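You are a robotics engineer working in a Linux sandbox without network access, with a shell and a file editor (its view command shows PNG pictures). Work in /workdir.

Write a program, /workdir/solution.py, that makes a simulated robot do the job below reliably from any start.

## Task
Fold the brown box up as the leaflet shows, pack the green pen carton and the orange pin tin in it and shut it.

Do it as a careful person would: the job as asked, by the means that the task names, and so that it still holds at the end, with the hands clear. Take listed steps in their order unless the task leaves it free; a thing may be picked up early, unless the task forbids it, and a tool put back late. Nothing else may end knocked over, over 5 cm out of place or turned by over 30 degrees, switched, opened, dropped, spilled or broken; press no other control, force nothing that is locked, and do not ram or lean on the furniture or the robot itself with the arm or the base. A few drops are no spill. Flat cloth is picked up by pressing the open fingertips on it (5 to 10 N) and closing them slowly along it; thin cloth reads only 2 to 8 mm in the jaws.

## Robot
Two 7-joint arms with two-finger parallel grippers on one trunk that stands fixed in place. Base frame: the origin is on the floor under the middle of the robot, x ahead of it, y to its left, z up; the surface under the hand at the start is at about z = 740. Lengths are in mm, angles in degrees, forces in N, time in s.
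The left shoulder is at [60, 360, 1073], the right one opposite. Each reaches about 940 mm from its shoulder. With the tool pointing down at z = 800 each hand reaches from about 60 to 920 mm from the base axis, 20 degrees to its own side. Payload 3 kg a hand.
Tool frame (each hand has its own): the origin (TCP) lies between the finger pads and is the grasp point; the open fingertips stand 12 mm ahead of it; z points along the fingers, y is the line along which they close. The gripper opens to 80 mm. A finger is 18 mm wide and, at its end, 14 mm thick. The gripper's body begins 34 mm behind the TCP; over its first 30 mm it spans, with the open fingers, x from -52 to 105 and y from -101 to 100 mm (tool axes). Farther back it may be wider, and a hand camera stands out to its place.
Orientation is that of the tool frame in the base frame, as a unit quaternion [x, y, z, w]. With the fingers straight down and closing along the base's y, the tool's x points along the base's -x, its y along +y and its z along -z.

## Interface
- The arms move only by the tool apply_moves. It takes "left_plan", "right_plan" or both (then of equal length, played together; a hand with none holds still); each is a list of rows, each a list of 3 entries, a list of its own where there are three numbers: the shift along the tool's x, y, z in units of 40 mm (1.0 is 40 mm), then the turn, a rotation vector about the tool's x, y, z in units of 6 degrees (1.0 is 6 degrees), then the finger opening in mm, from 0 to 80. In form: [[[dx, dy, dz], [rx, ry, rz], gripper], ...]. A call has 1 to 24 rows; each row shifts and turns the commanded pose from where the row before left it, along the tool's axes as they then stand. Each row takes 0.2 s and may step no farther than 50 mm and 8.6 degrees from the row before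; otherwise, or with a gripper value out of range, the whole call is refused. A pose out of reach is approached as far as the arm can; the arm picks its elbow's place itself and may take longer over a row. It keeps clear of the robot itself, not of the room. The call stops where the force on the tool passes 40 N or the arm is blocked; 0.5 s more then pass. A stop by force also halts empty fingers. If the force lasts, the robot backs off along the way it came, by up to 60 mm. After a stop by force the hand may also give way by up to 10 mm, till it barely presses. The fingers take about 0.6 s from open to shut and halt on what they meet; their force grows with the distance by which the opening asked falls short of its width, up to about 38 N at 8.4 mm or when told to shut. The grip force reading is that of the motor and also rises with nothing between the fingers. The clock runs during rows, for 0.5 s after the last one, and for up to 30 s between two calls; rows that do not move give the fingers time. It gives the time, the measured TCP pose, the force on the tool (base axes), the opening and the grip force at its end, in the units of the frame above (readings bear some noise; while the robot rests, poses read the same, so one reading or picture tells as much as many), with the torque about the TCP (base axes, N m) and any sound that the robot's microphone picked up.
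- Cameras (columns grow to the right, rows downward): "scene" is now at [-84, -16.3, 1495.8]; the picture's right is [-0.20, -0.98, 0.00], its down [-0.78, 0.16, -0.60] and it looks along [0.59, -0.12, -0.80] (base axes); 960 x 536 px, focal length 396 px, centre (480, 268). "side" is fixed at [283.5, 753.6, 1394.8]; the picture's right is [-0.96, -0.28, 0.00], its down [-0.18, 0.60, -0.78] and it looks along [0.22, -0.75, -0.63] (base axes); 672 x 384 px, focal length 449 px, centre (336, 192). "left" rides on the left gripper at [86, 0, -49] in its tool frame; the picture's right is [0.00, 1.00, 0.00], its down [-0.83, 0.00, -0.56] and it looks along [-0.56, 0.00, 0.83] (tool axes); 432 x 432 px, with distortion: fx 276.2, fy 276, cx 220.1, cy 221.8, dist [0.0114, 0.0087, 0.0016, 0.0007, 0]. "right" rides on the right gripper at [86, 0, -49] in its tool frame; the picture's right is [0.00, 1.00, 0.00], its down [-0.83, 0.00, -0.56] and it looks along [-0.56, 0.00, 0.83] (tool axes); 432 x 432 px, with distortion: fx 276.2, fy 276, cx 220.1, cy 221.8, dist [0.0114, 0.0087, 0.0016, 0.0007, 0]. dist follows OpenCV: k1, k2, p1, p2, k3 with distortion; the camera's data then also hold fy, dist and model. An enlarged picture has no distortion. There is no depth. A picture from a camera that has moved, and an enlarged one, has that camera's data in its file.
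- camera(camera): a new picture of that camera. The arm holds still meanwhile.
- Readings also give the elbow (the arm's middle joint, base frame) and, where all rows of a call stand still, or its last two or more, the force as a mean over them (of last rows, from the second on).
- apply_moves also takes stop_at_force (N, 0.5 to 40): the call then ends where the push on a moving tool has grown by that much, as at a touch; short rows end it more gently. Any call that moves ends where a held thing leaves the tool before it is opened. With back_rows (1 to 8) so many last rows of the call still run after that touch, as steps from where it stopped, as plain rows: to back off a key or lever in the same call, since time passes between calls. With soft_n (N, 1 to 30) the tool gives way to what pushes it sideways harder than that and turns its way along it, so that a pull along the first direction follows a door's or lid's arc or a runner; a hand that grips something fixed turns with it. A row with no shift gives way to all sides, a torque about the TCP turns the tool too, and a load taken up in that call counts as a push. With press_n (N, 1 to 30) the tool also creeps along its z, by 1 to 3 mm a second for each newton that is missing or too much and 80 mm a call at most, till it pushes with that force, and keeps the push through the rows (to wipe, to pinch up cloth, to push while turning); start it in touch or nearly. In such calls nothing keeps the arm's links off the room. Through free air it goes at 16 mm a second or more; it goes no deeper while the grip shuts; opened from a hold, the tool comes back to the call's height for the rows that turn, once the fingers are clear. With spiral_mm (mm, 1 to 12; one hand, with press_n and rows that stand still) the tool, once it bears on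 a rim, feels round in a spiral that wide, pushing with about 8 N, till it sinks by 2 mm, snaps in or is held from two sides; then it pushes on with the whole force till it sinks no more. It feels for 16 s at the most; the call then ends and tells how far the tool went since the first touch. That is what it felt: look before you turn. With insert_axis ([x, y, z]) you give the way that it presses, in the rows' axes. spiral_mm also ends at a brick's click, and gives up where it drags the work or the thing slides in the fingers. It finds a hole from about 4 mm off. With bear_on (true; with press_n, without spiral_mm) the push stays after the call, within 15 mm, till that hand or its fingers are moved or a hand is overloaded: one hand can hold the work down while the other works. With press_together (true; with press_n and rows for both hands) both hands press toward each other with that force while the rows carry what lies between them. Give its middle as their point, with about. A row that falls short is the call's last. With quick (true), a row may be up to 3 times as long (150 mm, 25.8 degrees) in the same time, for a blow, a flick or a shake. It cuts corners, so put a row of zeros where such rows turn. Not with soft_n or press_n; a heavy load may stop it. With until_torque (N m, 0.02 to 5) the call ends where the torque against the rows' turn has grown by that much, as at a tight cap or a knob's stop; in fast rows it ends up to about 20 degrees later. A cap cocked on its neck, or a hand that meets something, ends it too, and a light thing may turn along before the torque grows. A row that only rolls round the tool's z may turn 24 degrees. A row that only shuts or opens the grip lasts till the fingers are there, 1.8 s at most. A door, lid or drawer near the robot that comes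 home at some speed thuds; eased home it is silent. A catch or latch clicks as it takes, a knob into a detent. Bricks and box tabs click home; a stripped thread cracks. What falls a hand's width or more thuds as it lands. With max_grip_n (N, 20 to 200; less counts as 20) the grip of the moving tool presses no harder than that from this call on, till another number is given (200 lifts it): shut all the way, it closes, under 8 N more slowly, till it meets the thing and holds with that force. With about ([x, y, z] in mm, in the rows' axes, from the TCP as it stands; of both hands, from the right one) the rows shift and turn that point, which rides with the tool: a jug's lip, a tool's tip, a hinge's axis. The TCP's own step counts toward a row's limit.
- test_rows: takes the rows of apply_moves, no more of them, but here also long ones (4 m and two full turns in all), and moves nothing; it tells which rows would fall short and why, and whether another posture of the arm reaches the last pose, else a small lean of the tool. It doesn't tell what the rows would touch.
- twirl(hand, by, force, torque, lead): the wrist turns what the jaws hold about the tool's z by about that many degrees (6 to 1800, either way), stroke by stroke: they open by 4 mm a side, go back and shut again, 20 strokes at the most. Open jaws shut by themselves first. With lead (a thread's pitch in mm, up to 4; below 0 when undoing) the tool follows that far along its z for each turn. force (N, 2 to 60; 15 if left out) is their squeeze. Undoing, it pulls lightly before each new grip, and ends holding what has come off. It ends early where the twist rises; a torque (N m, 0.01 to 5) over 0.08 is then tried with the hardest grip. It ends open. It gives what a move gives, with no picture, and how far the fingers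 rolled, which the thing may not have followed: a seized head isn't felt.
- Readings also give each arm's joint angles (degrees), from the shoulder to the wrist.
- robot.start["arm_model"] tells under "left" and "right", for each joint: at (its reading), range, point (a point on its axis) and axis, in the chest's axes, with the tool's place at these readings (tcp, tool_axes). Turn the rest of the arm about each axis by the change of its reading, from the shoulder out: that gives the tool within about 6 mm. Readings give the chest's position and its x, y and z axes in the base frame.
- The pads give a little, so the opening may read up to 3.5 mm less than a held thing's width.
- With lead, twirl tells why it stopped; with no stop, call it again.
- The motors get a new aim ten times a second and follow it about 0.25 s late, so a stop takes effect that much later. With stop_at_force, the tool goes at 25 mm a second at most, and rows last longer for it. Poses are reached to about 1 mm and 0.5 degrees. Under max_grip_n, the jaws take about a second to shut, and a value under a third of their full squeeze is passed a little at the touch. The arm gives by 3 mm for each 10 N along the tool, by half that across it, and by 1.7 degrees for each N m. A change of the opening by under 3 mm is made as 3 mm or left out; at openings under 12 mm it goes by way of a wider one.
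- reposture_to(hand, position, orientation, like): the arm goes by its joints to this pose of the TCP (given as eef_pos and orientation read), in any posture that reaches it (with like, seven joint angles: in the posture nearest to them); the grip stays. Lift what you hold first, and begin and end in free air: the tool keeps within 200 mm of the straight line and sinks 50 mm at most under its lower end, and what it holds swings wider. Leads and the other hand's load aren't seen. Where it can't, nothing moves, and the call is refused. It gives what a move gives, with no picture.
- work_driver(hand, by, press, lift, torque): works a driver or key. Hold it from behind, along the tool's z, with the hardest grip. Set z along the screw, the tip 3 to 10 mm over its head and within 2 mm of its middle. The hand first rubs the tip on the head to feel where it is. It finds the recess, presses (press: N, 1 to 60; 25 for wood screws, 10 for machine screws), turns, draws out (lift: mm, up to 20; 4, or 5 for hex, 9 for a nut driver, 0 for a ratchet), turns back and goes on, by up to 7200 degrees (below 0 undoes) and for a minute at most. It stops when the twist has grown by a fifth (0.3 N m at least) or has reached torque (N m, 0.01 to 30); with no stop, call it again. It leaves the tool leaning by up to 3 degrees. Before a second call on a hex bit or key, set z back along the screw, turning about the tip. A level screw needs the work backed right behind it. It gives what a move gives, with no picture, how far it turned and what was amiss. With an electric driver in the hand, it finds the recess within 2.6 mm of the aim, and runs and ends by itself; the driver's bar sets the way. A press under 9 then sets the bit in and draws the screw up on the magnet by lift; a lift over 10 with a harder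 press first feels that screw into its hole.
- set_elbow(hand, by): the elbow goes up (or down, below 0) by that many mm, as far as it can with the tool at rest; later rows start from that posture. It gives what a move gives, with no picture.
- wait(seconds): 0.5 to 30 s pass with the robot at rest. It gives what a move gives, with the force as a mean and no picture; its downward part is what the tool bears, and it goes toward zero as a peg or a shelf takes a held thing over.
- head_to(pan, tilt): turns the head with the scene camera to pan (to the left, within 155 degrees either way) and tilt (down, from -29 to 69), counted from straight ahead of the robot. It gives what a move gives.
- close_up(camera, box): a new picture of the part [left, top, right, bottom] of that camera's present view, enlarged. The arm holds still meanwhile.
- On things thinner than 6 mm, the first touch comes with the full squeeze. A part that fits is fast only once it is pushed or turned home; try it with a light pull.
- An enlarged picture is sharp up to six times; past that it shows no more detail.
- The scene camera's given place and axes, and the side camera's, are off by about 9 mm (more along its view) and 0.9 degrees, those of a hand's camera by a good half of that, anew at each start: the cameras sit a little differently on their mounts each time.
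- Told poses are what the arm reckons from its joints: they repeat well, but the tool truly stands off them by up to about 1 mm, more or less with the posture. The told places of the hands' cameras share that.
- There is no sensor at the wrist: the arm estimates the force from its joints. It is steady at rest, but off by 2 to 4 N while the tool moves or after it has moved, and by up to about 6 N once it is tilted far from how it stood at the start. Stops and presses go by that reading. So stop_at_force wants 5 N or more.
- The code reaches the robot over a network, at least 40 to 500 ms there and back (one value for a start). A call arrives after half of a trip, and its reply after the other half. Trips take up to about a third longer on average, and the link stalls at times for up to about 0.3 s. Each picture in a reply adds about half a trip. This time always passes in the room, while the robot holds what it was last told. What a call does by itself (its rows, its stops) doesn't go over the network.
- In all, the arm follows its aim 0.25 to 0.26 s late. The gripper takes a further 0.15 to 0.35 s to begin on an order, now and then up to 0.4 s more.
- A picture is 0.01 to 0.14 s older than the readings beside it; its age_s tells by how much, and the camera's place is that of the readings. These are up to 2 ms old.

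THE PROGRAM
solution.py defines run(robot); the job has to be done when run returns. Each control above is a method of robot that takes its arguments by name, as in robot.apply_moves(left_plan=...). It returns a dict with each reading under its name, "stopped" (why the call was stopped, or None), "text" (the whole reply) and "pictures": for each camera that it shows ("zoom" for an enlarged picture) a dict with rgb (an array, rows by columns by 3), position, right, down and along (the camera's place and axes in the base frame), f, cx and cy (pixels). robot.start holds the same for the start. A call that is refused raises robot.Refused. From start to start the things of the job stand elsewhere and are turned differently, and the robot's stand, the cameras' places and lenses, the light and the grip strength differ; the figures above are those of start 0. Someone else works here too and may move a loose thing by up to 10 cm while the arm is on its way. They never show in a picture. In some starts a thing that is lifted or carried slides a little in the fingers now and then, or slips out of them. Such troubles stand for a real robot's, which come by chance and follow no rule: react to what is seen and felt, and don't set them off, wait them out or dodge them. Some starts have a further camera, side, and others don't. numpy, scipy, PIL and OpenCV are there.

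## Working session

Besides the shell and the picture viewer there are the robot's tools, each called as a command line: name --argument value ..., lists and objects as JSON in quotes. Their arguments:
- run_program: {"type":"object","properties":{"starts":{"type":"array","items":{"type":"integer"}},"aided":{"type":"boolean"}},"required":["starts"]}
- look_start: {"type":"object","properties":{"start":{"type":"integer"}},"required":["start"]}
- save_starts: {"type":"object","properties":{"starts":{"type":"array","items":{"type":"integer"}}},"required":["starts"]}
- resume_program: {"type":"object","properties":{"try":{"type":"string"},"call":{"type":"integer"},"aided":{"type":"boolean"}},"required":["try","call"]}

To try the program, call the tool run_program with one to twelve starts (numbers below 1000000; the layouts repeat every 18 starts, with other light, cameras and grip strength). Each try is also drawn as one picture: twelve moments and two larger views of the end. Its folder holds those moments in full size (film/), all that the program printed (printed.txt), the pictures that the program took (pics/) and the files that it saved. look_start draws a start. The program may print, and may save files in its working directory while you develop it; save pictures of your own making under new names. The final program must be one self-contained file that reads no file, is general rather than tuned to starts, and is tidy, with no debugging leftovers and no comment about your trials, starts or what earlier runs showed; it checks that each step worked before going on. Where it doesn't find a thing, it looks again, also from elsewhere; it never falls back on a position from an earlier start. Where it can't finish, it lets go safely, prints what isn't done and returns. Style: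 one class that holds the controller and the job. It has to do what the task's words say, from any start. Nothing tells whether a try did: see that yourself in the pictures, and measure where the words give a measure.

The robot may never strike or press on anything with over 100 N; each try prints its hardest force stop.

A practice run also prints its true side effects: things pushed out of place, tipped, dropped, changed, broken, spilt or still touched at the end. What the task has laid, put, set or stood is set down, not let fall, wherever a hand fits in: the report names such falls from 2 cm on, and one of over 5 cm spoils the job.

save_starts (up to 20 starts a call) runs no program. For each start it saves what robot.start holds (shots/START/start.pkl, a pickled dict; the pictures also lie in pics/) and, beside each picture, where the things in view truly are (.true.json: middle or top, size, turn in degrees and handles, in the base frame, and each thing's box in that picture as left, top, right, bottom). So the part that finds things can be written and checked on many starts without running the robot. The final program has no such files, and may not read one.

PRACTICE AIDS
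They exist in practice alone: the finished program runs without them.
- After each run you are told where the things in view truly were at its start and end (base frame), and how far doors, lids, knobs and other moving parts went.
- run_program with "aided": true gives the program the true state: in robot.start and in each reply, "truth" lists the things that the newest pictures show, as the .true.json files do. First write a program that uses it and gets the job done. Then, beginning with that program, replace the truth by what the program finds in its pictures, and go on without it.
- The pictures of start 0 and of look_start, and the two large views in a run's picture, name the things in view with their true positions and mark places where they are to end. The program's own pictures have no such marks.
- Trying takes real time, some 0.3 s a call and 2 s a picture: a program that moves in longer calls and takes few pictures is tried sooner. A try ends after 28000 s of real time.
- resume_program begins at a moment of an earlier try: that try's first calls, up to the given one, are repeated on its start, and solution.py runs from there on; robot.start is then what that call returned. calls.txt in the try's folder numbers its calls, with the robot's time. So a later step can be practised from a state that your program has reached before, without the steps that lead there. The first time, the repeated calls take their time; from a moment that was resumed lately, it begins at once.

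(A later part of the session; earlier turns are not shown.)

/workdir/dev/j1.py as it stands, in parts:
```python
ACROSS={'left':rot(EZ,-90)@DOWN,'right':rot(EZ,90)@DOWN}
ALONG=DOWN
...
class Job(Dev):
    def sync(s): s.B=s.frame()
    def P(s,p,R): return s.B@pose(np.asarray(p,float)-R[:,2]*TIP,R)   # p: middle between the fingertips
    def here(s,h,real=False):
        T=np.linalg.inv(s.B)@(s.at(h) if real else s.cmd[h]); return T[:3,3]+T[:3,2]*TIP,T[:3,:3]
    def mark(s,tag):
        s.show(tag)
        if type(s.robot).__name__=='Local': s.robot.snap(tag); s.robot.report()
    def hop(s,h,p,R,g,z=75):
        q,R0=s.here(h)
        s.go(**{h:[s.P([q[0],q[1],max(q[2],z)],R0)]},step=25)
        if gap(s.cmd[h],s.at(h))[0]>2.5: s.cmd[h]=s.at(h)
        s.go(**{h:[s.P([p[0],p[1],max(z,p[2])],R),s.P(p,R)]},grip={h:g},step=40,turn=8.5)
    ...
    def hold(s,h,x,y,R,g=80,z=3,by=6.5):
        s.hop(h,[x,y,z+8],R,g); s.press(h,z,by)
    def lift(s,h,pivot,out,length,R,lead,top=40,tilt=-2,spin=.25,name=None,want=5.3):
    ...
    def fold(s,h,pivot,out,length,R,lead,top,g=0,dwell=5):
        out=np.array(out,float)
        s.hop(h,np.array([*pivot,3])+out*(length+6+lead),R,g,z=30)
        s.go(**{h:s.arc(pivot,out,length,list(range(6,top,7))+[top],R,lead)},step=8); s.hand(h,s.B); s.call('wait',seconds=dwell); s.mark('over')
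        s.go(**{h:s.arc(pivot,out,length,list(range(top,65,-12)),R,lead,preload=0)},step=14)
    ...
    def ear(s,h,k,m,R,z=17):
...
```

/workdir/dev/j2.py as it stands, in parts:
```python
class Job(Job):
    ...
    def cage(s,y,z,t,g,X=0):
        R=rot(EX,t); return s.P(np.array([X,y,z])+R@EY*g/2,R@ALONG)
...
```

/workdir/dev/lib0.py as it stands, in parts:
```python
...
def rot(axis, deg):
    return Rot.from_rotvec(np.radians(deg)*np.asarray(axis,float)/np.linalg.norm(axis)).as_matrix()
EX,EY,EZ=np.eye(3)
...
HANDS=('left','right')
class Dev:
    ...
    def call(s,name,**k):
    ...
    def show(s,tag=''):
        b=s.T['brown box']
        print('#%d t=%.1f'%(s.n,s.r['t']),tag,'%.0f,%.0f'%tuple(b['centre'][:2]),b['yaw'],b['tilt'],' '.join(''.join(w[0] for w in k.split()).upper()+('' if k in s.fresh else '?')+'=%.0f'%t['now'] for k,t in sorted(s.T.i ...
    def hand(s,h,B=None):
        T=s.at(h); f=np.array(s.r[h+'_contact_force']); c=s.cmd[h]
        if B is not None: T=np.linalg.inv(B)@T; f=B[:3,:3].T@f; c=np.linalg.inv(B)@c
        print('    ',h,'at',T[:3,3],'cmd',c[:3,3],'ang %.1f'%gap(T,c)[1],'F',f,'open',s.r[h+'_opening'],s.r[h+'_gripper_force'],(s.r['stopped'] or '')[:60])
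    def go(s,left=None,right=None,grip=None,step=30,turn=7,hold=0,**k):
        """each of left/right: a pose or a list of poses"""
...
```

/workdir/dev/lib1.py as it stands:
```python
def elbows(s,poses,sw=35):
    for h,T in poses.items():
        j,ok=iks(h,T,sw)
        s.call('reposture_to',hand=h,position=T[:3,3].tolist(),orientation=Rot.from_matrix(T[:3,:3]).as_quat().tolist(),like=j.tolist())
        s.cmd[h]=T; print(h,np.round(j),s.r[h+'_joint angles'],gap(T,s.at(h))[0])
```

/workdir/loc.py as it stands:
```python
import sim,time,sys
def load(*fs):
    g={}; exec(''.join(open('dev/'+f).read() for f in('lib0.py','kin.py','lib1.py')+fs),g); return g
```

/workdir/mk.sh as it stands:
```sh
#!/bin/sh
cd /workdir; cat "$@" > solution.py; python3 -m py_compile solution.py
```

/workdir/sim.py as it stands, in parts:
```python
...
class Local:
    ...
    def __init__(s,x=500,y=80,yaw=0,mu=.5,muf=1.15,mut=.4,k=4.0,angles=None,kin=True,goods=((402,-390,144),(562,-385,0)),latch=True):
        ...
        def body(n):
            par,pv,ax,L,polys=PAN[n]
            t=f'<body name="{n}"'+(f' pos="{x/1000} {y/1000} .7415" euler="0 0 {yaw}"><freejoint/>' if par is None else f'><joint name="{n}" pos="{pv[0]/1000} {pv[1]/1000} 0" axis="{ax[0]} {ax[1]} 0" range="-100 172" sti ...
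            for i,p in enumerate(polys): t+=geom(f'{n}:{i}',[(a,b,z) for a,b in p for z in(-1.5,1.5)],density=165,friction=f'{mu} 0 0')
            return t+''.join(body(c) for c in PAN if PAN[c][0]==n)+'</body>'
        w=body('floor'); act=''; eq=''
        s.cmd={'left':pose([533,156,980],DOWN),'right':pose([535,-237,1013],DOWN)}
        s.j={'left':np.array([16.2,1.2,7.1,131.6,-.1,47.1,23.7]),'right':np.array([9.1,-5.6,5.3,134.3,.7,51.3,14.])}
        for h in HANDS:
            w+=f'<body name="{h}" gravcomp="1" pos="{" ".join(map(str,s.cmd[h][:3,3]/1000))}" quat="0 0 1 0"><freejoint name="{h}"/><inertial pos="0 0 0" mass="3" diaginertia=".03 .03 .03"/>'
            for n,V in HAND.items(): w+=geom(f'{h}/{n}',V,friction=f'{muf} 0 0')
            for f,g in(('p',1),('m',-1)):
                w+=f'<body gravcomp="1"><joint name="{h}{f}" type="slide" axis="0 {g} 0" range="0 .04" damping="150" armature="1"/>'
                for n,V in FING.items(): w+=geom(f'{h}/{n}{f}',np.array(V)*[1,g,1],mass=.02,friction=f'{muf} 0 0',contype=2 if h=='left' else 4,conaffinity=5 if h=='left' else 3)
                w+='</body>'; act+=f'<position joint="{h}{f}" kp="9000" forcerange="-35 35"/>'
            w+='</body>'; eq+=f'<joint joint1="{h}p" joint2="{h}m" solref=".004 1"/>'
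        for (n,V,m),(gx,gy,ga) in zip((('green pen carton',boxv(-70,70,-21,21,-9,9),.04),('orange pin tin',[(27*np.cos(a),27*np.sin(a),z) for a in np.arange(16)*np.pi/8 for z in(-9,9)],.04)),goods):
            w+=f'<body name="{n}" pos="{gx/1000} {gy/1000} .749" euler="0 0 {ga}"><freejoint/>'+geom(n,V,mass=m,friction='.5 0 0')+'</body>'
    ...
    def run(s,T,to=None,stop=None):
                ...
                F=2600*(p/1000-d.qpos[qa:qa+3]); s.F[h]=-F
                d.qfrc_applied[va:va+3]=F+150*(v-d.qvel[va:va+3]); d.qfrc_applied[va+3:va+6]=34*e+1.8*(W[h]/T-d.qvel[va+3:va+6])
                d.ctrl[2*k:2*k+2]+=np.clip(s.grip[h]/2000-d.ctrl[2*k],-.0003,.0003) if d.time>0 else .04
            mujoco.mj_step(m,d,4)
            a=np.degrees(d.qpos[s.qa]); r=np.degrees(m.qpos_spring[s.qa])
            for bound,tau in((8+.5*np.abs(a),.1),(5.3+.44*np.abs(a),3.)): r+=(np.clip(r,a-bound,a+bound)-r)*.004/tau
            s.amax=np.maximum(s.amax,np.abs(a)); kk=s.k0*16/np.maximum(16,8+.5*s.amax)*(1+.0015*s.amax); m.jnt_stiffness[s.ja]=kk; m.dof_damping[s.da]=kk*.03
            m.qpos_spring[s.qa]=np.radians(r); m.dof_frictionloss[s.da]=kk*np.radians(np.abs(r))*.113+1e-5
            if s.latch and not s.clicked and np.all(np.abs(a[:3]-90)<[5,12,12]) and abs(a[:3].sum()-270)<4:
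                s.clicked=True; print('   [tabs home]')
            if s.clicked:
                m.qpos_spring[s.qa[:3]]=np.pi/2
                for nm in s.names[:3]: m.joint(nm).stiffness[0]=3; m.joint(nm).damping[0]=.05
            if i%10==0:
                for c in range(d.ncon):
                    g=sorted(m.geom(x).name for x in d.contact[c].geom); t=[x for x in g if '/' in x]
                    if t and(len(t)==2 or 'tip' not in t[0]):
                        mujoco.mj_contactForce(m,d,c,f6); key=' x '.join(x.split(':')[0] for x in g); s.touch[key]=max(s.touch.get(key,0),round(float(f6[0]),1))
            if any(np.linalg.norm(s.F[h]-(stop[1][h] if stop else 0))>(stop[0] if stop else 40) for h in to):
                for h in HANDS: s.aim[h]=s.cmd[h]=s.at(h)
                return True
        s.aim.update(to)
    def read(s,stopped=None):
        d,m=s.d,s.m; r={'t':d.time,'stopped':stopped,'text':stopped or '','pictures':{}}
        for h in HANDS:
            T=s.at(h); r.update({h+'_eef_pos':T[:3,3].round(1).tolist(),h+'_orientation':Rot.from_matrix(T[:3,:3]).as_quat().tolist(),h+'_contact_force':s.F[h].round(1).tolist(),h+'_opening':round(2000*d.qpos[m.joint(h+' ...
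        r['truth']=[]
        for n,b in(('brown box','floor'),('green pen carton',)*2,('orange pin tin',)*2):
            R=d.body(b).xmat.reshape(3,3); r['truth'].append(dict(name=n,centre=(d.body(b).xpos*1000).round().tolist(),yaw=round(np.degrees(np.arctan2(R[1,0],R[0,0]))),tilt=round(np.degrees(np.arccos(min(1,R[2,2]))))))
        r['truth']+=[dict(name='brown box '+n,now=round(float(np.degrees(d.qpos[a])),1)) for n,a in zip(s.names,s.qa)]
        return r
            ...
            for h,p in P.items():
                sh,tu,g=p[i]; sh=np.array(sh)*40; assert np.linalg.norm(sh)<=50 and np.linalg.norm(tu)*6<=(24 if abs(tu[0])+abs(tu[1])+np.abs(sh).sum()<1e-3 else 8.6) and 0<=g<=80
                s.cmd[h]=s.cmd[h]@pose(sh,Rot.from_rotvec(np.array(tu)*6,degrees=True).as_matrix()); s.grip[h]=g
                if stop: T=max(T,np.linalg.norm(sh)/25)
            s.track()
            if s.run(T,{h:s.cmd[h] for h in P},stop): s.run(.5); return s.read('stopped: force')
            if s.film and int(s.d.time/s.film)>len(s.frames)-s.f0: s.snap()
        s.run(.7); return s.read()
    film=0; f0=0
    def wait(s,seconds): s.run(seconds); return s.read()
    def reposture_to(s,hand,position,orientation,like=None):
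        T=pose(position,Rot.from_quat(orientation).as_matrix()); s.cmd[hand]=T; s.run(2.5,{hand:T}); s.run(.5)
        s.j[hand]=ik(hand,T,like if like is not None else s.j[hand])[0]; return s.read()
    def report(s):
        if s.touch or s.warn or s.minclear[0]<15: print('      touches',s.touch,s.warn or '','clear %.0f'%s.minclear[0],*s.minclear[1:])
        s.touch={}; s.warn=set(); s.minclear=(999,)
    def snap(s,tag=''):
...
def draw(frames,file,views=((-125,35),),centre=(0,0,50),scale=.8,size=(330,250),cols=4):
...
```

resume_program --try "033_start9" --call 70 --aided true

```text
start 9: the program ran to its end; ended at 229 s after 40 calls; force stops 1, the hardest at 40 N; side effects: none; picture: runs/040_start9/film.png
truly, at the start (base frame, mm): brown box middle [372.0, 118.0, 741.0], turned 0.0 degrees; green pen carton middle [333.0, -199.0, 749.0], turned -70.0 degrees; brown box inside top [372.0, 120.0, 743.0], turned 0.0 degrees; orange pin tin middle [494.0, -201.0, 749.0], turned 127.0 degrees; brown box right back ear middle [491.0, 226.0, 741.0], turned to 0.0 degrees (shut 90.0, open 0.0); brown box right lid wing middle [480.0, 335.0, 741.0], turned to 0.0 degrees (shut 90.0, open 0.0); brown box right side middle [491.0, 119.0, 741.0], turned to 0.0 degrees (shut 90.0, open 0.0); brown box back wall middle [372.0, 228.0, 741.0], turned to -0.0 degrees (shut 90.0, open 0.0); brown box lid middle [371.0, 332.0, 741.0], turned to 0.0 degrees (shut 90.0, open 0.0); brown box inner wall middle [372.0, -52.0, 741.0], turned to -0.0 degrees (shut 90.0, open 0.0); brown box right front ear middle [491.0, 11.0, 741.0], turned to -0.0 degrees (shut 90.0, open 0.0); brown box wall top middle [372.0, -22.0, 741.0], turned to -0.0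 degrees (shut 90.0, open 0.0); brown box front wall middle [372.0, 9.0, 741.0], turned to -0.0 degrees (shut 90.0, open 0.0); brown box lid flap middle [371.0, 431.0, 741.0], turned to 0.0 degrees (shut 90.0, open 0.0); box leaflet middle [820.0, 38.0, 873.0], turned -81.0 degrees; brown box left back ear middle [253.0, 226.0, 741.0], turned to 0.0 degrees (shut 90.0, open 0.0)
truly, at the end (base frame, mm): brown box middle [373.0, 128.0, 742.0], turned 0.0 degrees; green pen carton middle [333.0, -199.0, 749.0], turned -70.0 degrees; brown box inside top [373.0, 130.0, 743.0], turned 0.0 degrees; orange pin tin middle [494.0, -201.0, 749.0], turned 127.0 degrees; brown box inner wall middle [372.0, 36.0, 803.0], turned to 69.8 degrees (shut 90.0, open 0.0); brown box wall top middle [372.0, 12.0, 788.0], turned to 33.2 degrees (shut 90.0, open 0.0); brown box left front ear middle [307.0, 49.0, 772.0], turned to 88.3 degrees (shut 90.0, open 0.0); brown box front wall middle [372.0, 29.0, 763.0], turned to 51.6 degrees (shut 90.0, open 0.0); brown box left side middle [278.0, 129.0, 769.0], turned to 84.0 degrees (shut 90.0, open 0.0); brown box lid middle [374.0, 342.0, 741.0], turned to 0.0 degrees (shut 90.0, open 0.0); brown box lid flap middle [374.0, 441.0, 742.0], turned to 0.0 degrees (shut 90.0, open 0.0); brown box right side middle [469.0, 128.0, 769.0], turned to 80.6 degrees (shut 90.0, open 0.0); brown box right lid wing middle [482.0, 345.0, 742.0], turned to 0.2 degrees (shut 90.0, open 0.0); brown box left lid wing middle [265.0, 345.0, 742.0], turned to 0.2 degrees (shut 90.0, open 0.0); brown box back wall middle [373.0, 238.0, 742.0], turned to -0.0 degrees (shut 90.0, open 0.0); brown box right back ear middle [469.0, 235.0, 769.0], turned to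 -0.5 degrees (shut 90.0, open 0.0)
truly, parts that move: brown box right back ear turns from 90 (shut) to 0 (open) degrees: 0 at the start, -0.6 to 0 on the way, -0.5 at the end; brown box right lid wing turns from 90 (shut) to 0 (open) degrees: 0 at the start, 0 to 0.2 on the way, 0.2 at the end; brown box right side turns from 90 (shut) to 0 (open) degrees: 0 at the start, 0 to 87.9 on the way, 80.6 at the end; brown box back wall turns from 90 (shut) to 0 (open) degrees: -0 at the start, -0.1 to 2.1 on the way, -0 at the end; brown box lid turns from 90 (shut) to 0 (open) degrees: 0 at the start, 0 to 0.8 on the way, 0 at the end; brown box inner wall turns from 90 (shut) to 0 (open) degrees: -0 at the start, -0 to 120.6 on the way, 69.8 at the end; brown box right front ear turns from 90 (shut) to 0 (open) degrees: -0 at the start, -0 to 99.3 on the way, 86.1 at the end; brown box wall top turns from 90 (shut) to 0 (open) degrees: -0 at the start, -0 to 59.8 on the way, 33.2 at the end
6.8 a44 374,116 0.0 0 FW=30 IW=14 LFE=90 RFE=86 RS?=82 WT=14
#14 t=183.6 set 374,116 0.0 0 FW=11 LFE=90 RFE=86 RS?=82
#15 t=186.7 up (27, 20) 375,117 0.0 0 FW=36 IW=12 LFE=90 RFE=86 RS?=82 WT=12
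#16 t=188.8 up (34, 58) 375,117 0.0 0 FW=47 IW=14 LFE=90 RFE=86 RS?=82 WT=35
#17 t=191.4 up (68, 72) 375,117 0.0 0 FW=80 IW=12 LFE=90 LS=84 RFE=88 RS?=82 WT=56
#18 t=192.9 up (80, 84) 375,117 0.0 0 FW=91 IW=19 LFE=102 LS?=84 RFE=99 RS=83 WT=58
#19 t=195.1 g 44 375,117 0.0 0 FW=91 IW=58 LFE=99 LS=84 RFE=97 RS=84 WT=47
#20 t=196.8 g 41 375,117 0.0 0 FW=90 IW=73 LFE=94 LS=85 RFE=94 RS=85 WT=52
#21 t=198.6 g 35 375,117 0.0 0 FW=91 IW=89 LFE=93 LS=86 RFE=93 RS=86 WT=52
  STOP#22 stopped in row 4 (right hand): the force [[0.0, 1.0, 0.0], [-1.0, -2.0, 0.0]]
#22 t=200.2 g 29 375,118 0.0 0 FW=90 IW=100 LFE=91 LS=86 RFE=91 RS=86 WT=52
  STOP#23 stopped in row 3 (right hand): the held  [[-0.0, 1.0, 0.0], [1.0, -1.0, 2.0]]
#23 t=201.5 g 22 374,120 0.0 0 FW=90 IW=113 LFE=90 LS=87 RFE=90 RS=87 WT=56
#24 t=203.8 shut 25 -7 8 374,120 0.0 0 FW=90 IW=121 LFE=90 LS=88 RFE=90 RS=88 WT=58
     right at [ -0.4 -75.1  36.9] cmd [  0.  -74.6  36.1] ang 0.3 F [-0.7 -1.1  0.5] open 11.0 9.3 
#25 t=205.7 shut 25 -3 8 374,118 0.0 0 FW=90 IW=120 LFE=90 LS=88 RFE=90 RS=88 WT=60
     right at [ -0.2 -76.9  37.4] cmd [  0.  -76.4  36.9] ang 0.2 F [ 0.1 -0.6 -1. ] open 9.5 5.7 
#26 t=207.7 shut 25 1 8 374,117 0.0 0 FW=90 IW=119 LFE=90 LS=88 RFE=90 RS=88 WT=59
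     right at [ -0.5 -78.6  37. ] cmd [  0.  -78.2  37.4] ang 0.3 F [ 0.  -1.1 -0.5] open 9.5 5.4 
#27 t=210.2 shut 25 1 0 374,117 0.0 0 FW=90 IW=120 LFE=90 LS=88 RFE=90 RS=88 WT=60
     right at [ -0.6 -78.8  37.3] cmd [  0.  -78.2  37.4] ang 0.4 F [-0.8  0.  -0.1] open 9.0 24.4 
#28 t=211.5 shut 25 0 8 374,117 0.0 1 FW=90 IW=119 LFE=90 LS=88 RFE=90 RS=88 WT=60
     right at [ -0.4 -78.   38.1] cmd [  0.  -78.   37.3] ang 0.2 F [-0.6 -1.2  0.1] open 9.5 4.4 
#29 t=214.1 shut 18 0 8 374,117 0.0 0 FW=90 IW=119 LFE=90 LS=88 RFE=90 RS=88 WT=59
     right at [ -0.3 -78.3  33.4] cmd [  0.  -78.   30.3] ang 0.2 F [-0.4 -2.7  6.4] open 9.5 4.6 
#30 t=217.1 shut 9 0 8 374,117 0.0 0 FW=90 IW=119 LFE=90 LS=88 RFE=90 RS=88 WT=60
     right at [ -0.6 -78.2  26.7] cmd [  0.  -78.   21.3] ang 0.2 F [-2.5 -4.1 13.5] open 9.8 4.1 
#32 t=219.6 eased 374,113 0.0 3 BW=2 FW=89 IW=113 LFE=90 LS=88 RFE=90 RS=88 WT=50
#35 t=223.5 rolled 373,128 0.0 0 FW=52 IW=70 LFE=88 LS?=84 RFE=86 RS=81 WT=33
#40 t=228.8  373,128 0.0 0 FW=52 IW=70 LFE=88 LS=84 RFE=86 RS=81 WT=33
```

```bash
cd /workdir; tail -14 runs/040_start9/calls.txt | cut -c1-150; cat > dev/r6.py <<'E'
def run(robot):
    s=Job(robot); s.mute=('left back ear',); s.sync(); s.grip['right']=8
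    q,R=s.here('right'); print(q)
    for dz in(2,4,6,8,9.5,11,12.5):
        s.go(right=s.P(q-EZ*dz,R),step=1,hold=2); s.mark('dz %.1f'%dz); s.hand('right',s.B)
        if s.r['stopped']: break
    s.go(right=s.P(q,R),step=2); s.mark('back'); s.go(grip={'right':20},hold=3); s.mark('eased')
    s.go(right=s.cage(-88,25,0,60),grip={'right':60},hold=3); s.hop('right',[0,-60,85],ALONG,60); s.mark('rolled')
E
./mk.sh dev/lib0.py dev/kin.py dev/lib1.py dev/j1.py dev/j2.py dev/r6.py
```

```text
97 210.2 s apply_moves
98 211.5 s apply_moves
99 214.1 s apply_moves
100 217.1 s apply_moves
101 218.1 s apply_moves
102 219.6 s apply_moves
103 221.2 s apply_moves
104 222.3 s apply_moves
105 223.5 s apply_moves
106 224.8 s apply_moves
107 226.6 s apply_moves
108 227.5 s apply_moves
109 228.8 s apply_moves
110 229.1 s camera
```

resume_program --try "040_start9" --call 100 --aided true

```text
start 9: the program ran to its end; ended at 234 s after 11 calls; force stops 2, the hardest at 40 N; side effects: sbox lid is still touched; picture: runs/041_start9/film.png
truly, at the start (base frame, mm): brown box middle [372.0, 118.0, 741.0], turned 0.0 degrees; green pen carton middle [333.0, -199.0, 749.0], turned -70.0 degrees; brown box inside top [372.0, 120.0, 743.0], turned 0.0 degrees; orange pin tin middle [494.0, -201.0, 749.0], turned 127.0 degrees; brown box right back ear middle [491.0, 226.0, 741.0], turned to 0.0 degrees (shut 90.0, open 0.0); brown box right lid wing middle [480.0, 335.0, 741.0], turned to 0.0 degrees (shut 90.0, open 0.0); brown box right side middle [491.0, 119.0, 741.0], turned to 0.0 degrees (shut 90.0, open 0.0); brown box back wall middle [372.0, 228.0, 741.0], turned to -0.0 degrees (shut 90.0, open 0.0); brown box lid middle [371.0, 332.0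, 741.0], turned to 0.0 degrees (shut 90.0, open 0.0); brown box inner wall middle [372.0, -52.0, 741.0], turned to -0.0 degrees (shut 90.0, open 0.0); brown box right front ear middle [491.0, 11.0, 741.0], turned to -0.0 degrees (shut 90.0, open 0.0); brown box wall top middle [372.0, -22.0, 741.0], turned to -0.0 degrees (shut 90.0, open 0.0); brown box front wall middle [372.0, 9.0, 741.0], turned to -0.0 degrees (shut 90.0, open 0.0); brown box lid flap middle [371.0, 431.0, 741.0], turned to 0.0 degrees (shut 90.0, open 0.0); box leaflet middle [820.0, 38.0, 873.0], turned -81.0 degrees; brown box left back ear middle [253.0, 226.0, 741.0], turned to 0.0 degrees (shut 90.0, open 0.0)
truly, at the end (base frame, mm): brown box middle [373.0, 131.0, 742.0], turned 0.0 degrees; green pen carton middle [333.0, -199.0, 749.0], turned -70.0 degrees; brown box inside top [373.0, 133.0, 743.0], turned 0.0 degrees; orange pin tin middle [494.0, -201.0, 749.0], turned 127.0 degrees; brown box back wall middle [374.0, 240.0, 742.0], turned to -0.0 degrees (shut 90.0, open 0.0); brown box inner wall middle [373.0, 41.0, 802.0], turned to 68.1 degrees (shut 90.0, open 0.0); brown box wall top middle [373.0, 15.0, 788.0], turned to 37.9 degrees (shut 90.0, open 0.0); brown box front wall middle [373.0, 32.0, 763.0], turned to 51.7 degrees (shut 90.0, open 0.0); brown box lid middle [374.0, 344.0, 741.0], turned to 0.0 degrees (shut 90.0, open 0.0); brown box left front ear middle [308.0, 52.0, 772.0], turned to 88.2 degrees (shut 90.0, open 0.0); brown box right back ear middle [469.0, 239.0, 769.0], turned to -0.5 degrees (shut 90.0, open 0.0); brown box left back ear middle [275.0, 239.0, 768.0], turned to -7.6 degrees (shut 90.0, open 0.0); brown box right lid wing middle [482.0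, 348.0, 742.0], turned to 0.2 degrees (shut 90.0, open 0.0); brown box right side middle [469.0, 131.0, 769.0], turned to 81.8 degrees (shut 90.0, open 0.0); brown box left side middle [279.0, 131.0, 769.0], turned to 84.0 degrees (shut 90.0, open 0.0); brown box left lid wing middle [266.0, 348.0, 742.0], turned to 0.2 degrees (shut 90.0, open 0.0)
truly, parts that move: brown box right back ear turns from 90 (shut) to 0 (open) degrees: 0 at the start, -0.6 to 0 on the way, -0.5 at the end; brown box right lid wing turns from 90 (shut) to 0 (open) degrees: 0 at the start, 0 to 0.2 on the way, 0.2 at the end; brown box right side turns from 90 (shut) to 0 (open) degrees: 0 at the start, 0 to 88.3 on the way, 81.8 at the end; brown box back wall turns from 90 (shut) to 0 (open) degrees: -0 at the start, -0.2 to 0.5 on the way, -0 at the end; brown box lid turns from 90 (shut) to 0 (open) degrees: 0 at the start, 0 to 0.4 on the way, 0 at the end; brown box inner wall turns from 90 (shut) to 0 (open) degrees: -0 at the start, -0 to 120.6 on the way, 68.1 at the end; brown box right front ear turns from 90 (shut) to 0 (open) degrees: -0 at the start, -0 to 99.3 on the way, 85.6 at the end; brown box wall top turns from 90 (shut) to 0 (open) degrees: -0 at the start, -0 to 69.3 on the way, 37.9 at the end
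[  0.7 -77.3  14.7]
#1 t=218.7 dz 2.0 374,117 0.0 0 FW=90 IW=118 LFE=90 LS=88 RFE=90 RS=88 WT=60
     right at [  0.8 -77.2  26.8] cmd [  0.7 -77.3  25. ] ang 0.2 F [-2.8 -4.5 16.1] open 9.8 4.5 
#2 t=220.2 dz 4.0 374,117 0.0 0 FW=90 IW=116 LFE=90 LS=88 RFE=90 RS=88 WT=63
     right at [  1.  -77.   26.5] cmd [  0.7 -77.3  23. ] ang 0.5 F [-4.5 -5.7 20.9] open 10.0 5.5 
#3 t=222.2 dz 6.0 374,117 0.0 0 FW=90 IW=110 LFE=90 LS=88 RFE=90 RS=88 WT=69
     right at [  0.7 -77.2  25.8] cmd [  0.7 -77.3  21. ] ang 0.5 F [-3.4 -6.1 27.7] open 10.2 6.5 
#4 t=223.8 dz 8.0 374,118 0.0 0 FW=90 IW=110 LFE=90 LS=88 RFE=90 RS=88 WT=69
     right at [  0.8 -77.1  25.8] cmd [  0.7 -77.3  19. ] ang 0.5 F [-4.8 -8.8 31.7] open 10.2 6.8 
#5 t=225.3 dz 9.5 374,118 0.0 0 FW=90 IW=109 LFE=90 LS=88 RFE=90 RS=88 WT=69
     right at [  0.9 -77.   25.7] cmd [  0.7 -77.3  17.5] ang 0.5 F [-5.  -6.4 32.8] open 10.2 6.9 
  STOP#6 stopped in row 4 (right hand): the force [[-0.0, 1.0, -1.0], [0.0, 0.0, 3.0]]
#6 t=227.4 dz 11.0 374,118 0.0 0 FW=90 IW=111 LFE=90 LS=88 RFE=90 RS=88 WT=69
     right at [  1.  -77.1  26. ] cmd [  1.  -77.1  26. ] ang 0.0 F [0.1 0.4 3.2] open 9.2 4.7 stopped in row 4 (right hand): the force on the tool passed 
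#7 t=228.3 back 374,118 0.0 0 FW=90 IW=111 LFE=90 LS=88 RFE=90 RS=88 WT=69
#8 t=230.5 eased 374,114 0.0 0 FW=89 IW=106 LFE=90 LS=88 RFE=90 RS=88 WT=60
#11 t=234.3 rolled 373,131 0.0 0 FW=52 IW=68 LFE=88 LS=84 RFE=86 RS=82 WT=38
```

```bash
cd /workdir; cat > dev/r6.py <<'E'
def run(robot):
    s=Job(robot); s.mute=('left back ear',); s.sync(); s.grip['right']=8
    q,R=s.here('right'); print(q)
    def full(tag): print(tag,[s.T[k]['now'] for k in('front wall','wall top','inner wall','left side','right side')],s.r['right_opening'],s.r['right_gripper_force'],s.r['right_contact_force'])
    full('start')
    for g in(0,5,0,6):
        s.go(grip={'right':g},hold=6); full('g %d'%g)
    for dy in(-2,-4,2,4,0):
        s.go(right=s.P(q+EY*dy,R),step=1,hold=2); full('dy %d'%dy)
    s.call('camera',camera='right')
    s.go(right=s.P(q+EZ*8,R),step=2); s.mark('back'); s.go(grip={'right':20},hold=3); s.mark('eased')
    s.go(right=s.cage(-88,25,0,60),grip={'right':60},hold=3); s.hop('right',[0,-60,85],ALONG,60); s.mark('rolled')
E
./mk.sh dev/lib0.py dev/kin.py dev/lib1.py dev/j1.py dev/j2.py dev/r6.py; ls runs/*/pics/*zoom* 2>/dev/null | head -30
```

```text
runs/002_start6/pics/001_zoom.json
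runs/002_start6/pics/001_zoom.png
runs/002_start6/pics/002_zoom.json
runs/002_start6/pics/002_zoom.png
runs/002_start6/pics/003_zoom.json
runs/002_start6/pics/003_zoom.png
runs/002_start6/pics/004_zoom.json
runs/002_start6/pics/004_zoom.png
runs/002_start6/pics/005_zoom.json
runs/002_start6/pics/005_zoom.png
runs/002_start6/pics/006_zoom.json
runs/002_start6/pics/006_zoom.png
runs/002_start6/pics/007_zoom.json
runs/002_start6/pics/007_zoom.png
runs/002_start6/pics/008_zoom.json
runs/002_start6/pics/008_zoom.png
runs/002_start6/pics/009_zoom.json
runs/002_start6/pics/009_zoom.png
runs/002_start6/pics/010_zoom.json
runs/002_start6/pics/010_zoom.png
runs/003_start16/pics/002_zoom.json
runs/003_start16/pics/002_zoom.png
runs/003_start16/pics/003_zoom.json
runs/003_start16/pics/003_zoom.png
runs/003_start16/pics/004_zoom.json
runs/003_start16/pics/004_zoom.png
runs/003_start16/pics/005_zoom.json
runs/003_start16/pics/005_zoom.png
runs/003_start16/pics/024_zoom.json
runs/003_start16/pics/024_zoom.png
```

resume_program --try "041_start9" --call 103 --aided true

```text
start 9: the program ran to its end; ended at 249 s after 15 calls; force stops 0; side effects: sbox lid is still touched; picture: runs/042_start9/film.png
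truly, at the start (base frame, mm): brown box middle [372.0, 118.0, 741.0], turned 0.0 degrees; green pen carton middle [333.0, -199.0, 749.0], turned -70.0 degrees; brown box inside top [372.0, 120.0, 743.0], turned 0.0 degrees; orange pin tin middle [494.0, -201.0, 749.0], turned 127.0 degrees; brown box right back ear middle [491.0, 226.0, 741.0], turned to 0.0 degrees (shut 90.0, open 0.0); brown box right lid wing middle [480.0, 335.0, 741.0], turned to 0.0 degrees (shut 90.0, open 0.0); brown box right side middle [491.0, 119.0, 741.0], turned to 0.0 degrees (shut 90.0, open 0.0); brown box back wall middle [372.0, 228.0, 741.0], turned to -0.0 degrees (shut 90.0, open 0.0); brown box lid middle [371.0, 332.0, 741.0], turned to 0.0 degrees (shut 90.0, open 0.0); brown box inner wall middle [372.0, -52.0, 741.0], turned to -0.0 degrees (shut 90.0, open 0.0); brown box right front ear middle [491.0, 11.0, 741.0], turned to -0.0 degrees (shut 90.0, open 0.0); brown box wall top middle [372.0, -22.0, 741.0], turned to -0.0 degrees (shut 90.0, open 0.0); brown box front wall middle [372.0, 9.0, 741.0], turned to -0.0 degrees (shut 90.0, open 0.0); brown box lid flap middle [371.0, 431.0, 741.0], turned to 0.0 degrees (shut 90.0, open 0.0); box leaflet middle [820.0, 38.0, 873.0], turned -81.0 degrees; brown box left back ear middle [253.0, 226.0, 741.0], turned to 0.0 degrees (shut 90.0, open 0.0)
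truly, at the end (base frame, mm): brown box middle [372.0, 118.0, 741.0], turned 0.0 degrees; green pen carton middle [333.0, -199.0, 749.0], turned -70.0 degrees; brown box inside top [372.0, 119.0, 743.0], turned 0.0 degrees; orange pin tin middle [494.0, -201.0, 749.0], turned 127.0 degrees; brown box back wall middle [372.0, 227.0, 741.0], turned to -0.0 degrees (shut 90.0, open 0.0); brown box wall top middle [372.0, 39.0, 797.0], turned to 76.1 degrees (shut 90.0, open 0.0); brown box inner wall middle [372.0, 43.0, 771.0], turned to 103.0 degrees (shut 90.0, open 0.0); brown box lid middle [372.0, 331.0, 741.0], turned to 0.0 degrees (shut 90.0, open 0.0); brown box front wall middle [372.0, 36.0, 769.0], turned to 89.7 degrees (shut 90.0, open 0.0); brown box left front ear middle [310.0, 39.0, 770.0], turned to 89.6 degrees (shut 90.0, open 0.0); brown box right back ear middle [465.0, 225.0, 769.0], turned to -0.6 degrees (shut 90.0, open 0.0); brown box left back ear middle [276.0, 225.0, 769.0], turned to -7.6 degrees (shut 90.0, open 0.0); brown box right lid wing middle [481.0, 334.0, 742.0], turned to 0.2 degrees (shut 90.0, open 0.0); brown box right side middle [465.0, 118.0, 769.0], turned to 88.6 degrees (shut 90.0, open 0.0); brown box left side middle [280.0, 118.0, 769.0], turned to 88.6 degrees (shut 90.0, open 0.0); brown box left lid wing middle [264.0, 334.0, 742.0], turned to 0.2 degrees (shut 90.0, open 0.0)
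truly, parts that move: brown box right back ear turns from 90 (shut) to 0 (open) degrees: 0 at the start, -0.6 to 0 on the way, -0.6 at the end; brown box right lid wing turns from 90 (shut) to 0 (open) degrees: 0 at the start, 0 to 0.2 on the way, 0.2 at the end; brown box right side turns from 90 (shut) to 0 (open) degrees: 0 at the start, 0 to 88.8 on the way, 88.6 at the end; brown box back wall turns from 90 (shut) to 0 (open) degrees: -0 at the start, -0.4 to -0 on the way, -0 at the end; brown box lid turns from 90 (shut) to 0 (open) degrees: 0 at the start, 0 to 0.3 on the way, 0 at the end; brown box inner wall turns from 90 (shut) to 0 (open) degrees: -0 at the start, -0 to 119 on the way, 103 at the end; brown box right front ear turns from 90 (shut) to 0 (open) degrees: -0 at the start, -0 to -0 on the way, -0 at the end; brown box wall top turns from 90 (shut) to 0 (open) degrees: -0 at the start, -0 to 80.1 on the way, 76.1 at the end
[  1.2 -77.   13.6]
start [90.0, 69.2, 109.6, 88.3, 88.3] 10.2 6.8 [-3.4, -6.1, 27.7]
g 0 [90.1, 70.4, 109.7, 88.4, 88.4] 9.0 25.0 [-2.4, -4.7, 21.8]
g 5 [90.0, 70.4, 109.6, 88.4, 88.4] 9.2 15.1 [0.3, 1.7, 0.1]
g 0 [90.0, 70.4, 109.7, 88.4, 88.4] 9.0 25.1 [-1.9, 0.4, 0.3]
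g 6 [90.0, 70.3, 109.7, 88.4, 88.4] 9.2 10.4 [-1.3, -0.6, -0.4]
dy -2 [90.0, 71.3, 108.8, 88.4, 88.4] 9.2 10.4 [-2.7, -1.3, 20.6]
dy -4 [89.9, 72.6, 107.5, 88.5, 88.5] 9.2 10.7 [-1.2, 2.8, 22.0]
dy 2 [90.1, 75.5, 104.7, 88.6, 88.6] 9.2 10.4 [-3.0, -7.5, 24.3]
dy 4 [90.0, 78.6, 101.7, 88.7, 88.7] 9.2 10.6 [1.0, -8.4, 21.5]
dy 0 [89.7, 79.8, 100.6, 88.8, 88.8] 9.5 10.7 [0.8, 3.1, 16.2]
#11 t=242.4 back 373,118 0.0 0 FW=90 IW=100 LFE=90 LS=89 RS=89 WT=80
#12 t=244.3 eased 372,117 0.0 0 FW=90 IW=100 LFE=90 LS=89 RS=89 WT=79
#15 t=248.4 rolled 372,118 0.0 0 FW=90 IW=103 LFE=90 LS=89 RS=89 WT=76
```

```bash
cd /workdir; cat > dev/r6.py <<'E'
def run(robot):
    s=Job(robot); s.mute=('left back ear',); s.sync()
    def full(tag): print(tag,[s.T[k]['now'] for k in('front wall','wall top','inner wall','left side','right side')],s.r['right_opening'],s.r['right_gripper_force'],s.r['right_contact_force'],s.here('right',True)[0])
    full('start'); s.grip['right']=40
    s.go(right=[s.P([0,-70,70],ALONG),s.P([0,-70,18],ALONG)],step=12)
    for z in(14,11,9,7,5,3.5,2):
        s.go(right=s.P([0,-70,z],ALONG),step=1,hold=2); full('z %.1f'%z)
        if s.r['stopped']: break
    print(s.r['text'][-300:])
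    s.hop('right',[0,-60,85],ALONG,60); s.mark('rolled'); s.hop('left',[0,250,150],ALONG,80); s.hop('right',[50,-70,150],ALONG,80); s.call('camera',camera='right'); s.show()
E
./mk.sh dev/lib0.py dev/kin.py dev/lib1.py dev/j1.py dev/j2.py dev/r6.py
```

```text
(no output)
```

resume_program --try "042_start9" --call 118 --aided true

```text
start 9: the program ran to its end; ended at 270 s after 15 calls; force stops 0; side effects: none; picture: runs/043_start9/film.png
truly, at the start (base frame, mm): brown box middle [372.0, 118.0, 741.0], turned 0.0 degrees; green pen carton middle [333.0, -199.0, 749.0], turned -70.0 degrees; brown box inside top [372.0, 120.0, 743.0], turned 0.0 degrees; orange pin tin middle [494.0, -201.0, 749.0], turned 127.0 degrees; brown box right back ear middle [491.0, 226.0, 741.0], turned to 0.0 degrees (shut 90.0, open 0.0); brown box right lid wing middle [480.0, 335.0, 741.0], turned to 0.0 degrees (shut 90.0, open 0.0); brown box right side middle [491.0, 119.0, 741.0], turned to 0.0 degrees (shut 90.0, open 0.0); brown box back wall middle [372.0, 228.0, 741.0], turned to -0.0 degrees (shut 90.0, open 0.0); brown box lid middle [371.0, 332.0, 741.0], turned to 0.0 degrees (shut 90.0, open 0.0); brown box inner wall middle [372.0, -52.0, 741.0], turned to -0.0 degrees (shut 90.0, open 0.0); brown box right front ear middle [491.0, 11.0, 741.0], turned to -0.0 degrees (shut 90.0, open 0.0); brown box wall top middle [372.0, -22.0, 741.0], turned to -0.0 degrees (shut 90.0, open 0.0); brown box front wall middle [372.0, 9.0, 741.0], turned to -0.0 degrees (shut 90.0, open 0.0); brown box lid flap middle [371.0, 431.0, 741.0], turned to 0.0 degrees (shut 90.0, open 0.0); box leaflet middle [820.0, 38.0, 873.0], turned -81.0 degrees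; brown box left back ear middle [253.0, 226.0, 741.0], turned to 0.0 degrees (shut 90.0, open 0.0)
truly, at the end (base frame, mm): brown box middle [373.0, 118.0, 742.0], turned 0.0 degrees; green pen carton middle [333.0, -199.0, 749.0], turned -70.0 degrees; brown box inside top [373.0, 120.0, 743.0], turned 0.0 degrees; orange pin tin middle [494.0, -201.0, 749.0], turned 127.0 degrees; brown box wall top middle [373.0, 40.0, 797.0], turned to 85.0 degrees (shut 90.0, open 0.0); brown box inner wall middle [373.0, 43.0, 770.0], turned to 94.2 degrees (shut 90.0, open 0.0); brown box front wall middle [373.0, 36.0, 769.0], turned to 89.5 degrees (shut 90.0, open 0.0); brown box right side middle [465.0, 118.0, 769.0], turned to 89.0 degrees (shut 90.0, open 0.0); brown box lid middle [373.0, 331.0, 741.0], turned to 0.0 degrees (shut 90.0, open 0.0); brown box lid flap middle [373.0, 431.0, 742.0], turned to 0.0 degrees (shut 90.0, open 0.0); brown box left lid wing middle [264.0, 335.0, 742.0], turned to 0.2 degrees (shut 90.0, open 0.0); brown box right lid wing middle [481.0, 335.0, 742.0], turned to 0.2 degrees (shut 90.0, open 0.0); brown box left side middle [281.0, 118.0, 769.0], turned to 89.0 degrees (shut 90.0, open 0.0); brown box back wall middle [373.0, 227.0, 742.0], turned to -0.0 degrees (shut 90.0, open 0.0); brown box right back ear middle [465.0, 226.0, 769.0], turned to -0.6 degrees (shut 90.0, open 0.0); brown box left back ear middle [277.0, 225.0, 769.0], turned to -7.6 degrees (shut 90.0, open 0.0)
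truly, parts that move: brown box right back ear turns from 90 (shut) to 0 (open) degrees: 0 at the start, -0.6 to 0 on the way, -0.6 at the end; brown box right lid wing turns from 90 (shut) to 0 (open) degrees: 0 at the start, 0 to 0.2 on the way, 0.2 at the end; brown box right side turns from 90 (shut) to 0 (open) degrees: 0 at the start, 0 to 89 on the way, 89 at the end; brown box back wall turns from 90 (shut) to 0 (open) degrees: -0 at the start, -0.4 to -0 on the way, -0 at the end; brown box lid turns from 90 (shut) to 0 (open) degrees: 0 at the start, 0 to 0.3 on the way, 0 at the end; brown box inner wall turns from 90 (shut) to 0 (open) degrees: -0 at the start, -0 to 119 on the way, 94.2 at the end; brown box right front ear turns from 90 (shut) to 0 (open) degrees: -0 at the start, -0 to -0 on the way, -0 at the end; brown box wall top turns from 90 (shut) to 0 (open) degrees: -0 at the start, -0 to 85 on the way, 85 at the end
start [89.7, 76.1, 103.0, 88.6, 88.6] 60.5 0.2 [-0.8, -0.7, -1.2] [  2.2 -61.2  84.7]
z 14.0 [89.7, 75.5, 103.6, 88.6, 88.6] 40.5 0.1 [-1.7, 0.1, -0.4] [ -0.2 -70.5  14.1]
z 11.0 [89.8, 75.3, 103.7, 88.6, 88.6] 40.5 0.0 [-0.7, -1.8, 4.0] [  0.3 -69.5  13. ]
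z 9.0 [90.1, 75.4, 103.6, 88.6, 88.6] 40.5 0.0 [-1.2, -1.6, 6.5] [  0.4 -69.2  12.9]
z 7.0 [90.1, 78.3, 100.8, 88.7, 88.7] 40.5 0.1 [-1.8, -1.5, 10.5] [  0.3 -69.1  12.6]
  !#6 heard: click, click
z 5.0 [90.5, 80.2, 99.0, 88.8, 88.8] 40.5 0.0 [-3.1, -4.6, 18.9] [  0.4 -68.6  12.3]
z 3.5 [90.5, 81.1, 98.0, 88.8, 88.8] 40.5 0.1 [0.4, -1.3, 16.6] [  0.4 -68.6  12.2]
z 2.0 [90.5, 84.7, 94.5, 89.0, 89.0] 40.5 0.0 [-0.5, -3.1, 22.8] [  0.5 -68.   11.8]
45.5, 26.5, 84.7]
right_elbow: [280.9, -254.0, 1289.0]
right joints allow a turn about the tool's z of: [110.0, -310.0]
chest position: [-0.3, -0.2, 1073.1]
chest axes: [[1.0, 0.0, 0.0003], [0.0, 1.0, 0.0001], [-0.0003, -0.0001, 1.0]]
head pan, tilt: [-8.5, 56.7]
stops so far: 1, the hardest at 40 N
#10 t=264.4 rolled 373,118 0.0 0 FW=90 IW=94 LFE=90 LS=89 RS=89 WT=85
#15 t=270.0  373,118 0.0 0 FW=90 IW=94 LFE?=90 LS=89 RS=89 WT=85
```

```bash
cd /workdir; python3 - <<'E'
s=open('sim.py').read()
s=s.replace("np.all(np.abs(a[:3]-90)<[5,12,12]) and abs(a[:3].sum()-270)<4","np.all(np.abs(a[:3]-90)<[5,11,12]) and abs(a[:3].sum()-270)<2")
s=s.replace("""                for nm in s.names[:3]: m.joint(nm).stiffness[0]=3; m.joint(nm).damping[0]=.05
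""","""                m.jnt_stiffness[s.ja[:3]]=5; m.dof_damping[s.da[:3]]=.05
""")
s=s.replace("""s.clicked=True; print('   [tabs home]')""","""s.clicked=True; s.heard='heard: click, click'""")
s=s.replace("'text':stopped or '',","'text':(stopped or '')+s.heard,").replace("        for h in HANDS:\n            T=s.at(h); r.update","        s.heard=''\n        for h in HANDS:\n            T=s.at(h); r.update").replace("    film=0; f0=0","    film=0; f0=0; heard=''")
open('sim.py','w').write(s)
E
cat > dev/j3.py <<'E'
class Job(Job):
    def hold_wall(s): s.hold('right',0,-80,ACROSS['right'],z=58.3)
    def back_ears(s):
        s.hop('left',[0,200,90],ACROSS['left'],70); s.hold_wall()
        for k in(-1,1): s.ear('left',k,1,ACROSS['left']); s.mark('ear')
    def flap(s,top=168):
        s.lift('left',[0,289.7],EY,45.8,ALONG,14.5)
        s.fold('left',[0,289.7],EY,45.8,ALONG,14.5,top); s.mark('flap')
    def wings(s,top=158):
        R=ACROSS['left']; s.hop('left',[-150,260,90],R,0); s.hold('right',0,145,ACROSS['right'],g=66)
        for k in(-1,1):
            s.lift('left',[k*87,224],k*EX,47.5,R,14.5)
            s.fold('left',[k*87,245],k*EX,47.5,R,14.5,top); s.hop('left',[k*120,260,85],R,0); s.mark('wing')
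    def back_wall(s):
        s.hold_wall(); u=lambda a:np.array([0,np.cos(np.radians(a)),np.sin(np.radians(a))])
        def at(a):
            t=min(a,35); return s.P(np.array([0,81.5,1.5])+206.5*u(a)+24*u(90+t),rot(EX,t)@ALONG)
        s.hop('left',[0,289.7,25.5],ALONG,60); s.go(grip={'left':0},hold=3); s.hand('left',s.B)
        for w in(range(0,41,5),range(45,86,5)): s.go(left=[at(a) for a in w],step=14); s.mark('bw')
        s.call('wait',seconds=4); s.go(left=[at(a) for a in range(80,51,-7)],step=14); s.go(grip={'left':70},hold=3); s.mark('let go')
        q,R=s.here('left'); s.go(left=s.P(q-R[:,2]*70,R)); s.mark('bw rest')
E
cat > t7.py <<'E'
from loc import *
import sys,io,contextlib,numpy as np,pickle
g=load('j1.py','j2.py','j3.py')
A={'left side':89,'right side':89,'left front ear':90,'right front ear':90,'front wall':90,'wall top':89,'inner wall':91}
r=sim.Local(375,118,0,angles=A); s=g['Job'](r); s.mute=tuple(A); s.sync(); g['elbows'](s,dict(left=s.P([45,150,150],g['ALONG']),right=s.P([0,-200,150],g['ALONG'])))
s.back_ears(); s.flap(); s.wings(); s.back_wall()
sim.draw(r.frames[-12:],'m1.png',views=((-160,25),),centre=(0,130,60),scale=.7,size=(330,230),cols=4)
E
time python3 t7.py | grep -v 'right at'
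```

```text
left [-97.  36. 103. 157. -52.  46.  51.] [-96.9, 35.8, 103.1, 157.1, -52.4, 45.9, 51.2] 0.0
right [-57.  35.  93. 148. -52.  47.  78.] [-56.5, 34.8, 92.9, 148.5, -51.5, 46.8, 77.8] 0.0
#11 t=23.0 ear half 376,118 0 0 LBE=90
      touches {'left back ear x left/shankm': 6.3} {'left joint 4 at limit'} clear 59 blk blk
#12 t=27.1 ear round 373,116 1 0 LBE=116
      touches {'left back ear x left/shankm': 2.1, 'left back ear x left/shankp': 4.9} {'left joint 4 at limit'} clear 60 h2 blk
#15 t=33.5 ear over 373,116 1 0 LBE=150
#18 t=37.2 ear 373,116 1 0 LBE=84
#21 t=42.9 ear half 373,116 1 0 LBE=89 RBE=90
      touches {'left/shankp x right back ear': 7.0, 'left back ear x left/shankm': 0.6}  clear 45 blk blk
#22 t=47.0 ear round 376,115 0 0 LBE=84 RBE=117
      touches {'left/shankp x right back ear': 2.1, 'left back ear x left/shankm': 0.1, 'left/shankm x right back ear': 5.5}  clear 58 h2 blk
#25 t=53.4 ear over 375,115 0 0 LBE=84 RBE=151
#28 t=57.1 ear 375,115 0 0 LBE=84 RBE=85
   z 0.4 lag 4.6 over 7.9 kept 0.0#33 t=69.2  375,109 0 0 LBE=84 LF=9 RBE=85
   z 0.4 lag 5.1 over 7.9 kept 2.8#39 t=81.0  375,107 0 0 LBE=84 LF=47 RBE=85
     left at [  0.  272.4  24.9] cmd [  0.  271.5  22.3] ang 0.1 F [0.  2.5 6.7] open -0.1 -0.3 
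#45 t=96.3 over 375,107 0 0 LBE=84 LF=163 RBE=84
#46 t=98.8 flap 375,107 0 0 LBE=84 LF=94 RBE=84
   z 0.4 lag 4.7 over 7.9 kept 0.0#57 t=120.1  375,107 -1 0 LBE=84 LLW=7 LF=94 RBE=84
   z 0.4 lag 5.1 over 7.9 kept 2.3#63 t=131.9  374,106 -2 0 LBE=84 LLW=47 LF=94 RBE=84
   z 0.4 lag 4.5 over 10.0 kept 3.3#70 t=144.8  373,106 -3 0 LBE=84 LLW=52 LF=94 RBE=84
     left at [-69.9 245.1  30.3] cmd [-69.1 245.   28.5] ang 0.1 F [-2.1  0.2  4.8] open -0.1 -0.3 
#75 t=159.0 over 371,106 -3 0 LBE=84 LLW=155 LF=94 RBE=84
      touches {'left lid wing x left/shankp': 11.2, 'left/body x right/blk': 5.6} {'left joint 1 at limit', 'left joint 4 at limit', 'left out of reach'} clear 9 blk h2
#78 t=163.5 wing 371,106 -3 0 LBE=84 LLW=89 LF=94 RBE=84
      touches {} {'left joint 4 at limit', 'left out of reach'} clear 14 h2 blk
   z 0.4 lag 4.6 over 7.9 kept 0.1#83 t=174.8  370,105 -2 0 LBE=84 LLW=89 LF=93 RBE=84 RLW=7
   z 0.4 lag 5.4 over 7.9 kept 2.4#89 t=186.6  371,105 -1 0 LBE=84 LLW=89 LF=93 RBE=84 RLW=47
     left at [ 70.  245.1  30.3] cmd [ 69.1 245.   28.5] ang 0.1 F [2.3 0.2 4.6] open -0.1 -0.3 
#94 t=200.8 over 373,106 -1 0 LBE=84 LLW=88 LF=93 RBE=84 RLW=155
      touches {} {'left joint 4 at limit', 'left joint 2 at limit', 'left out of reach'} clear -73 disc m7
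#97 t=205.3 wing 373,106 -1 0 LBE=84 LLW=88 LF=93 RBE=84 RLW=89
      touches {}  clear -73 disc m7
     left at [  0.  290.2  37.8] cmd [  0.  289.7  37.8] ang 0.1 F [0.1 1.4 0.1] open 2.6 11.9 
#105 t=222.3 bw 373,105 -1 1 BW=23 LBE=84 LLW=88 L=21 LF=80 RBE=84 RLW=89
      touches {}  clear -42 br m7
#106 t=226.6 bw 373,105 -1 2 BW=58 LBE=88 LLW=88 L=32 LF=34 RBE=88 RLW=89
      touches {'left/body x right/wrist': 14.6}  clear -25 h2 m7
#109 t=234.8 let go 373,105 -1 0 BW=22 LBE=85 LLW=88 L=10 LF=62 RBE=85 RLW=89
      touches {'left/body x right/wrist': 13.9}  clear -16 h2 m7
#110 t=236.1 bw rest 373,105 -1 0 BW=22 LBE=84 LLW=88 L=10 LF=62 RBE=85 RLW=89
real	1m12.338s
user	1m12.049s
sys	0m0.107s
```

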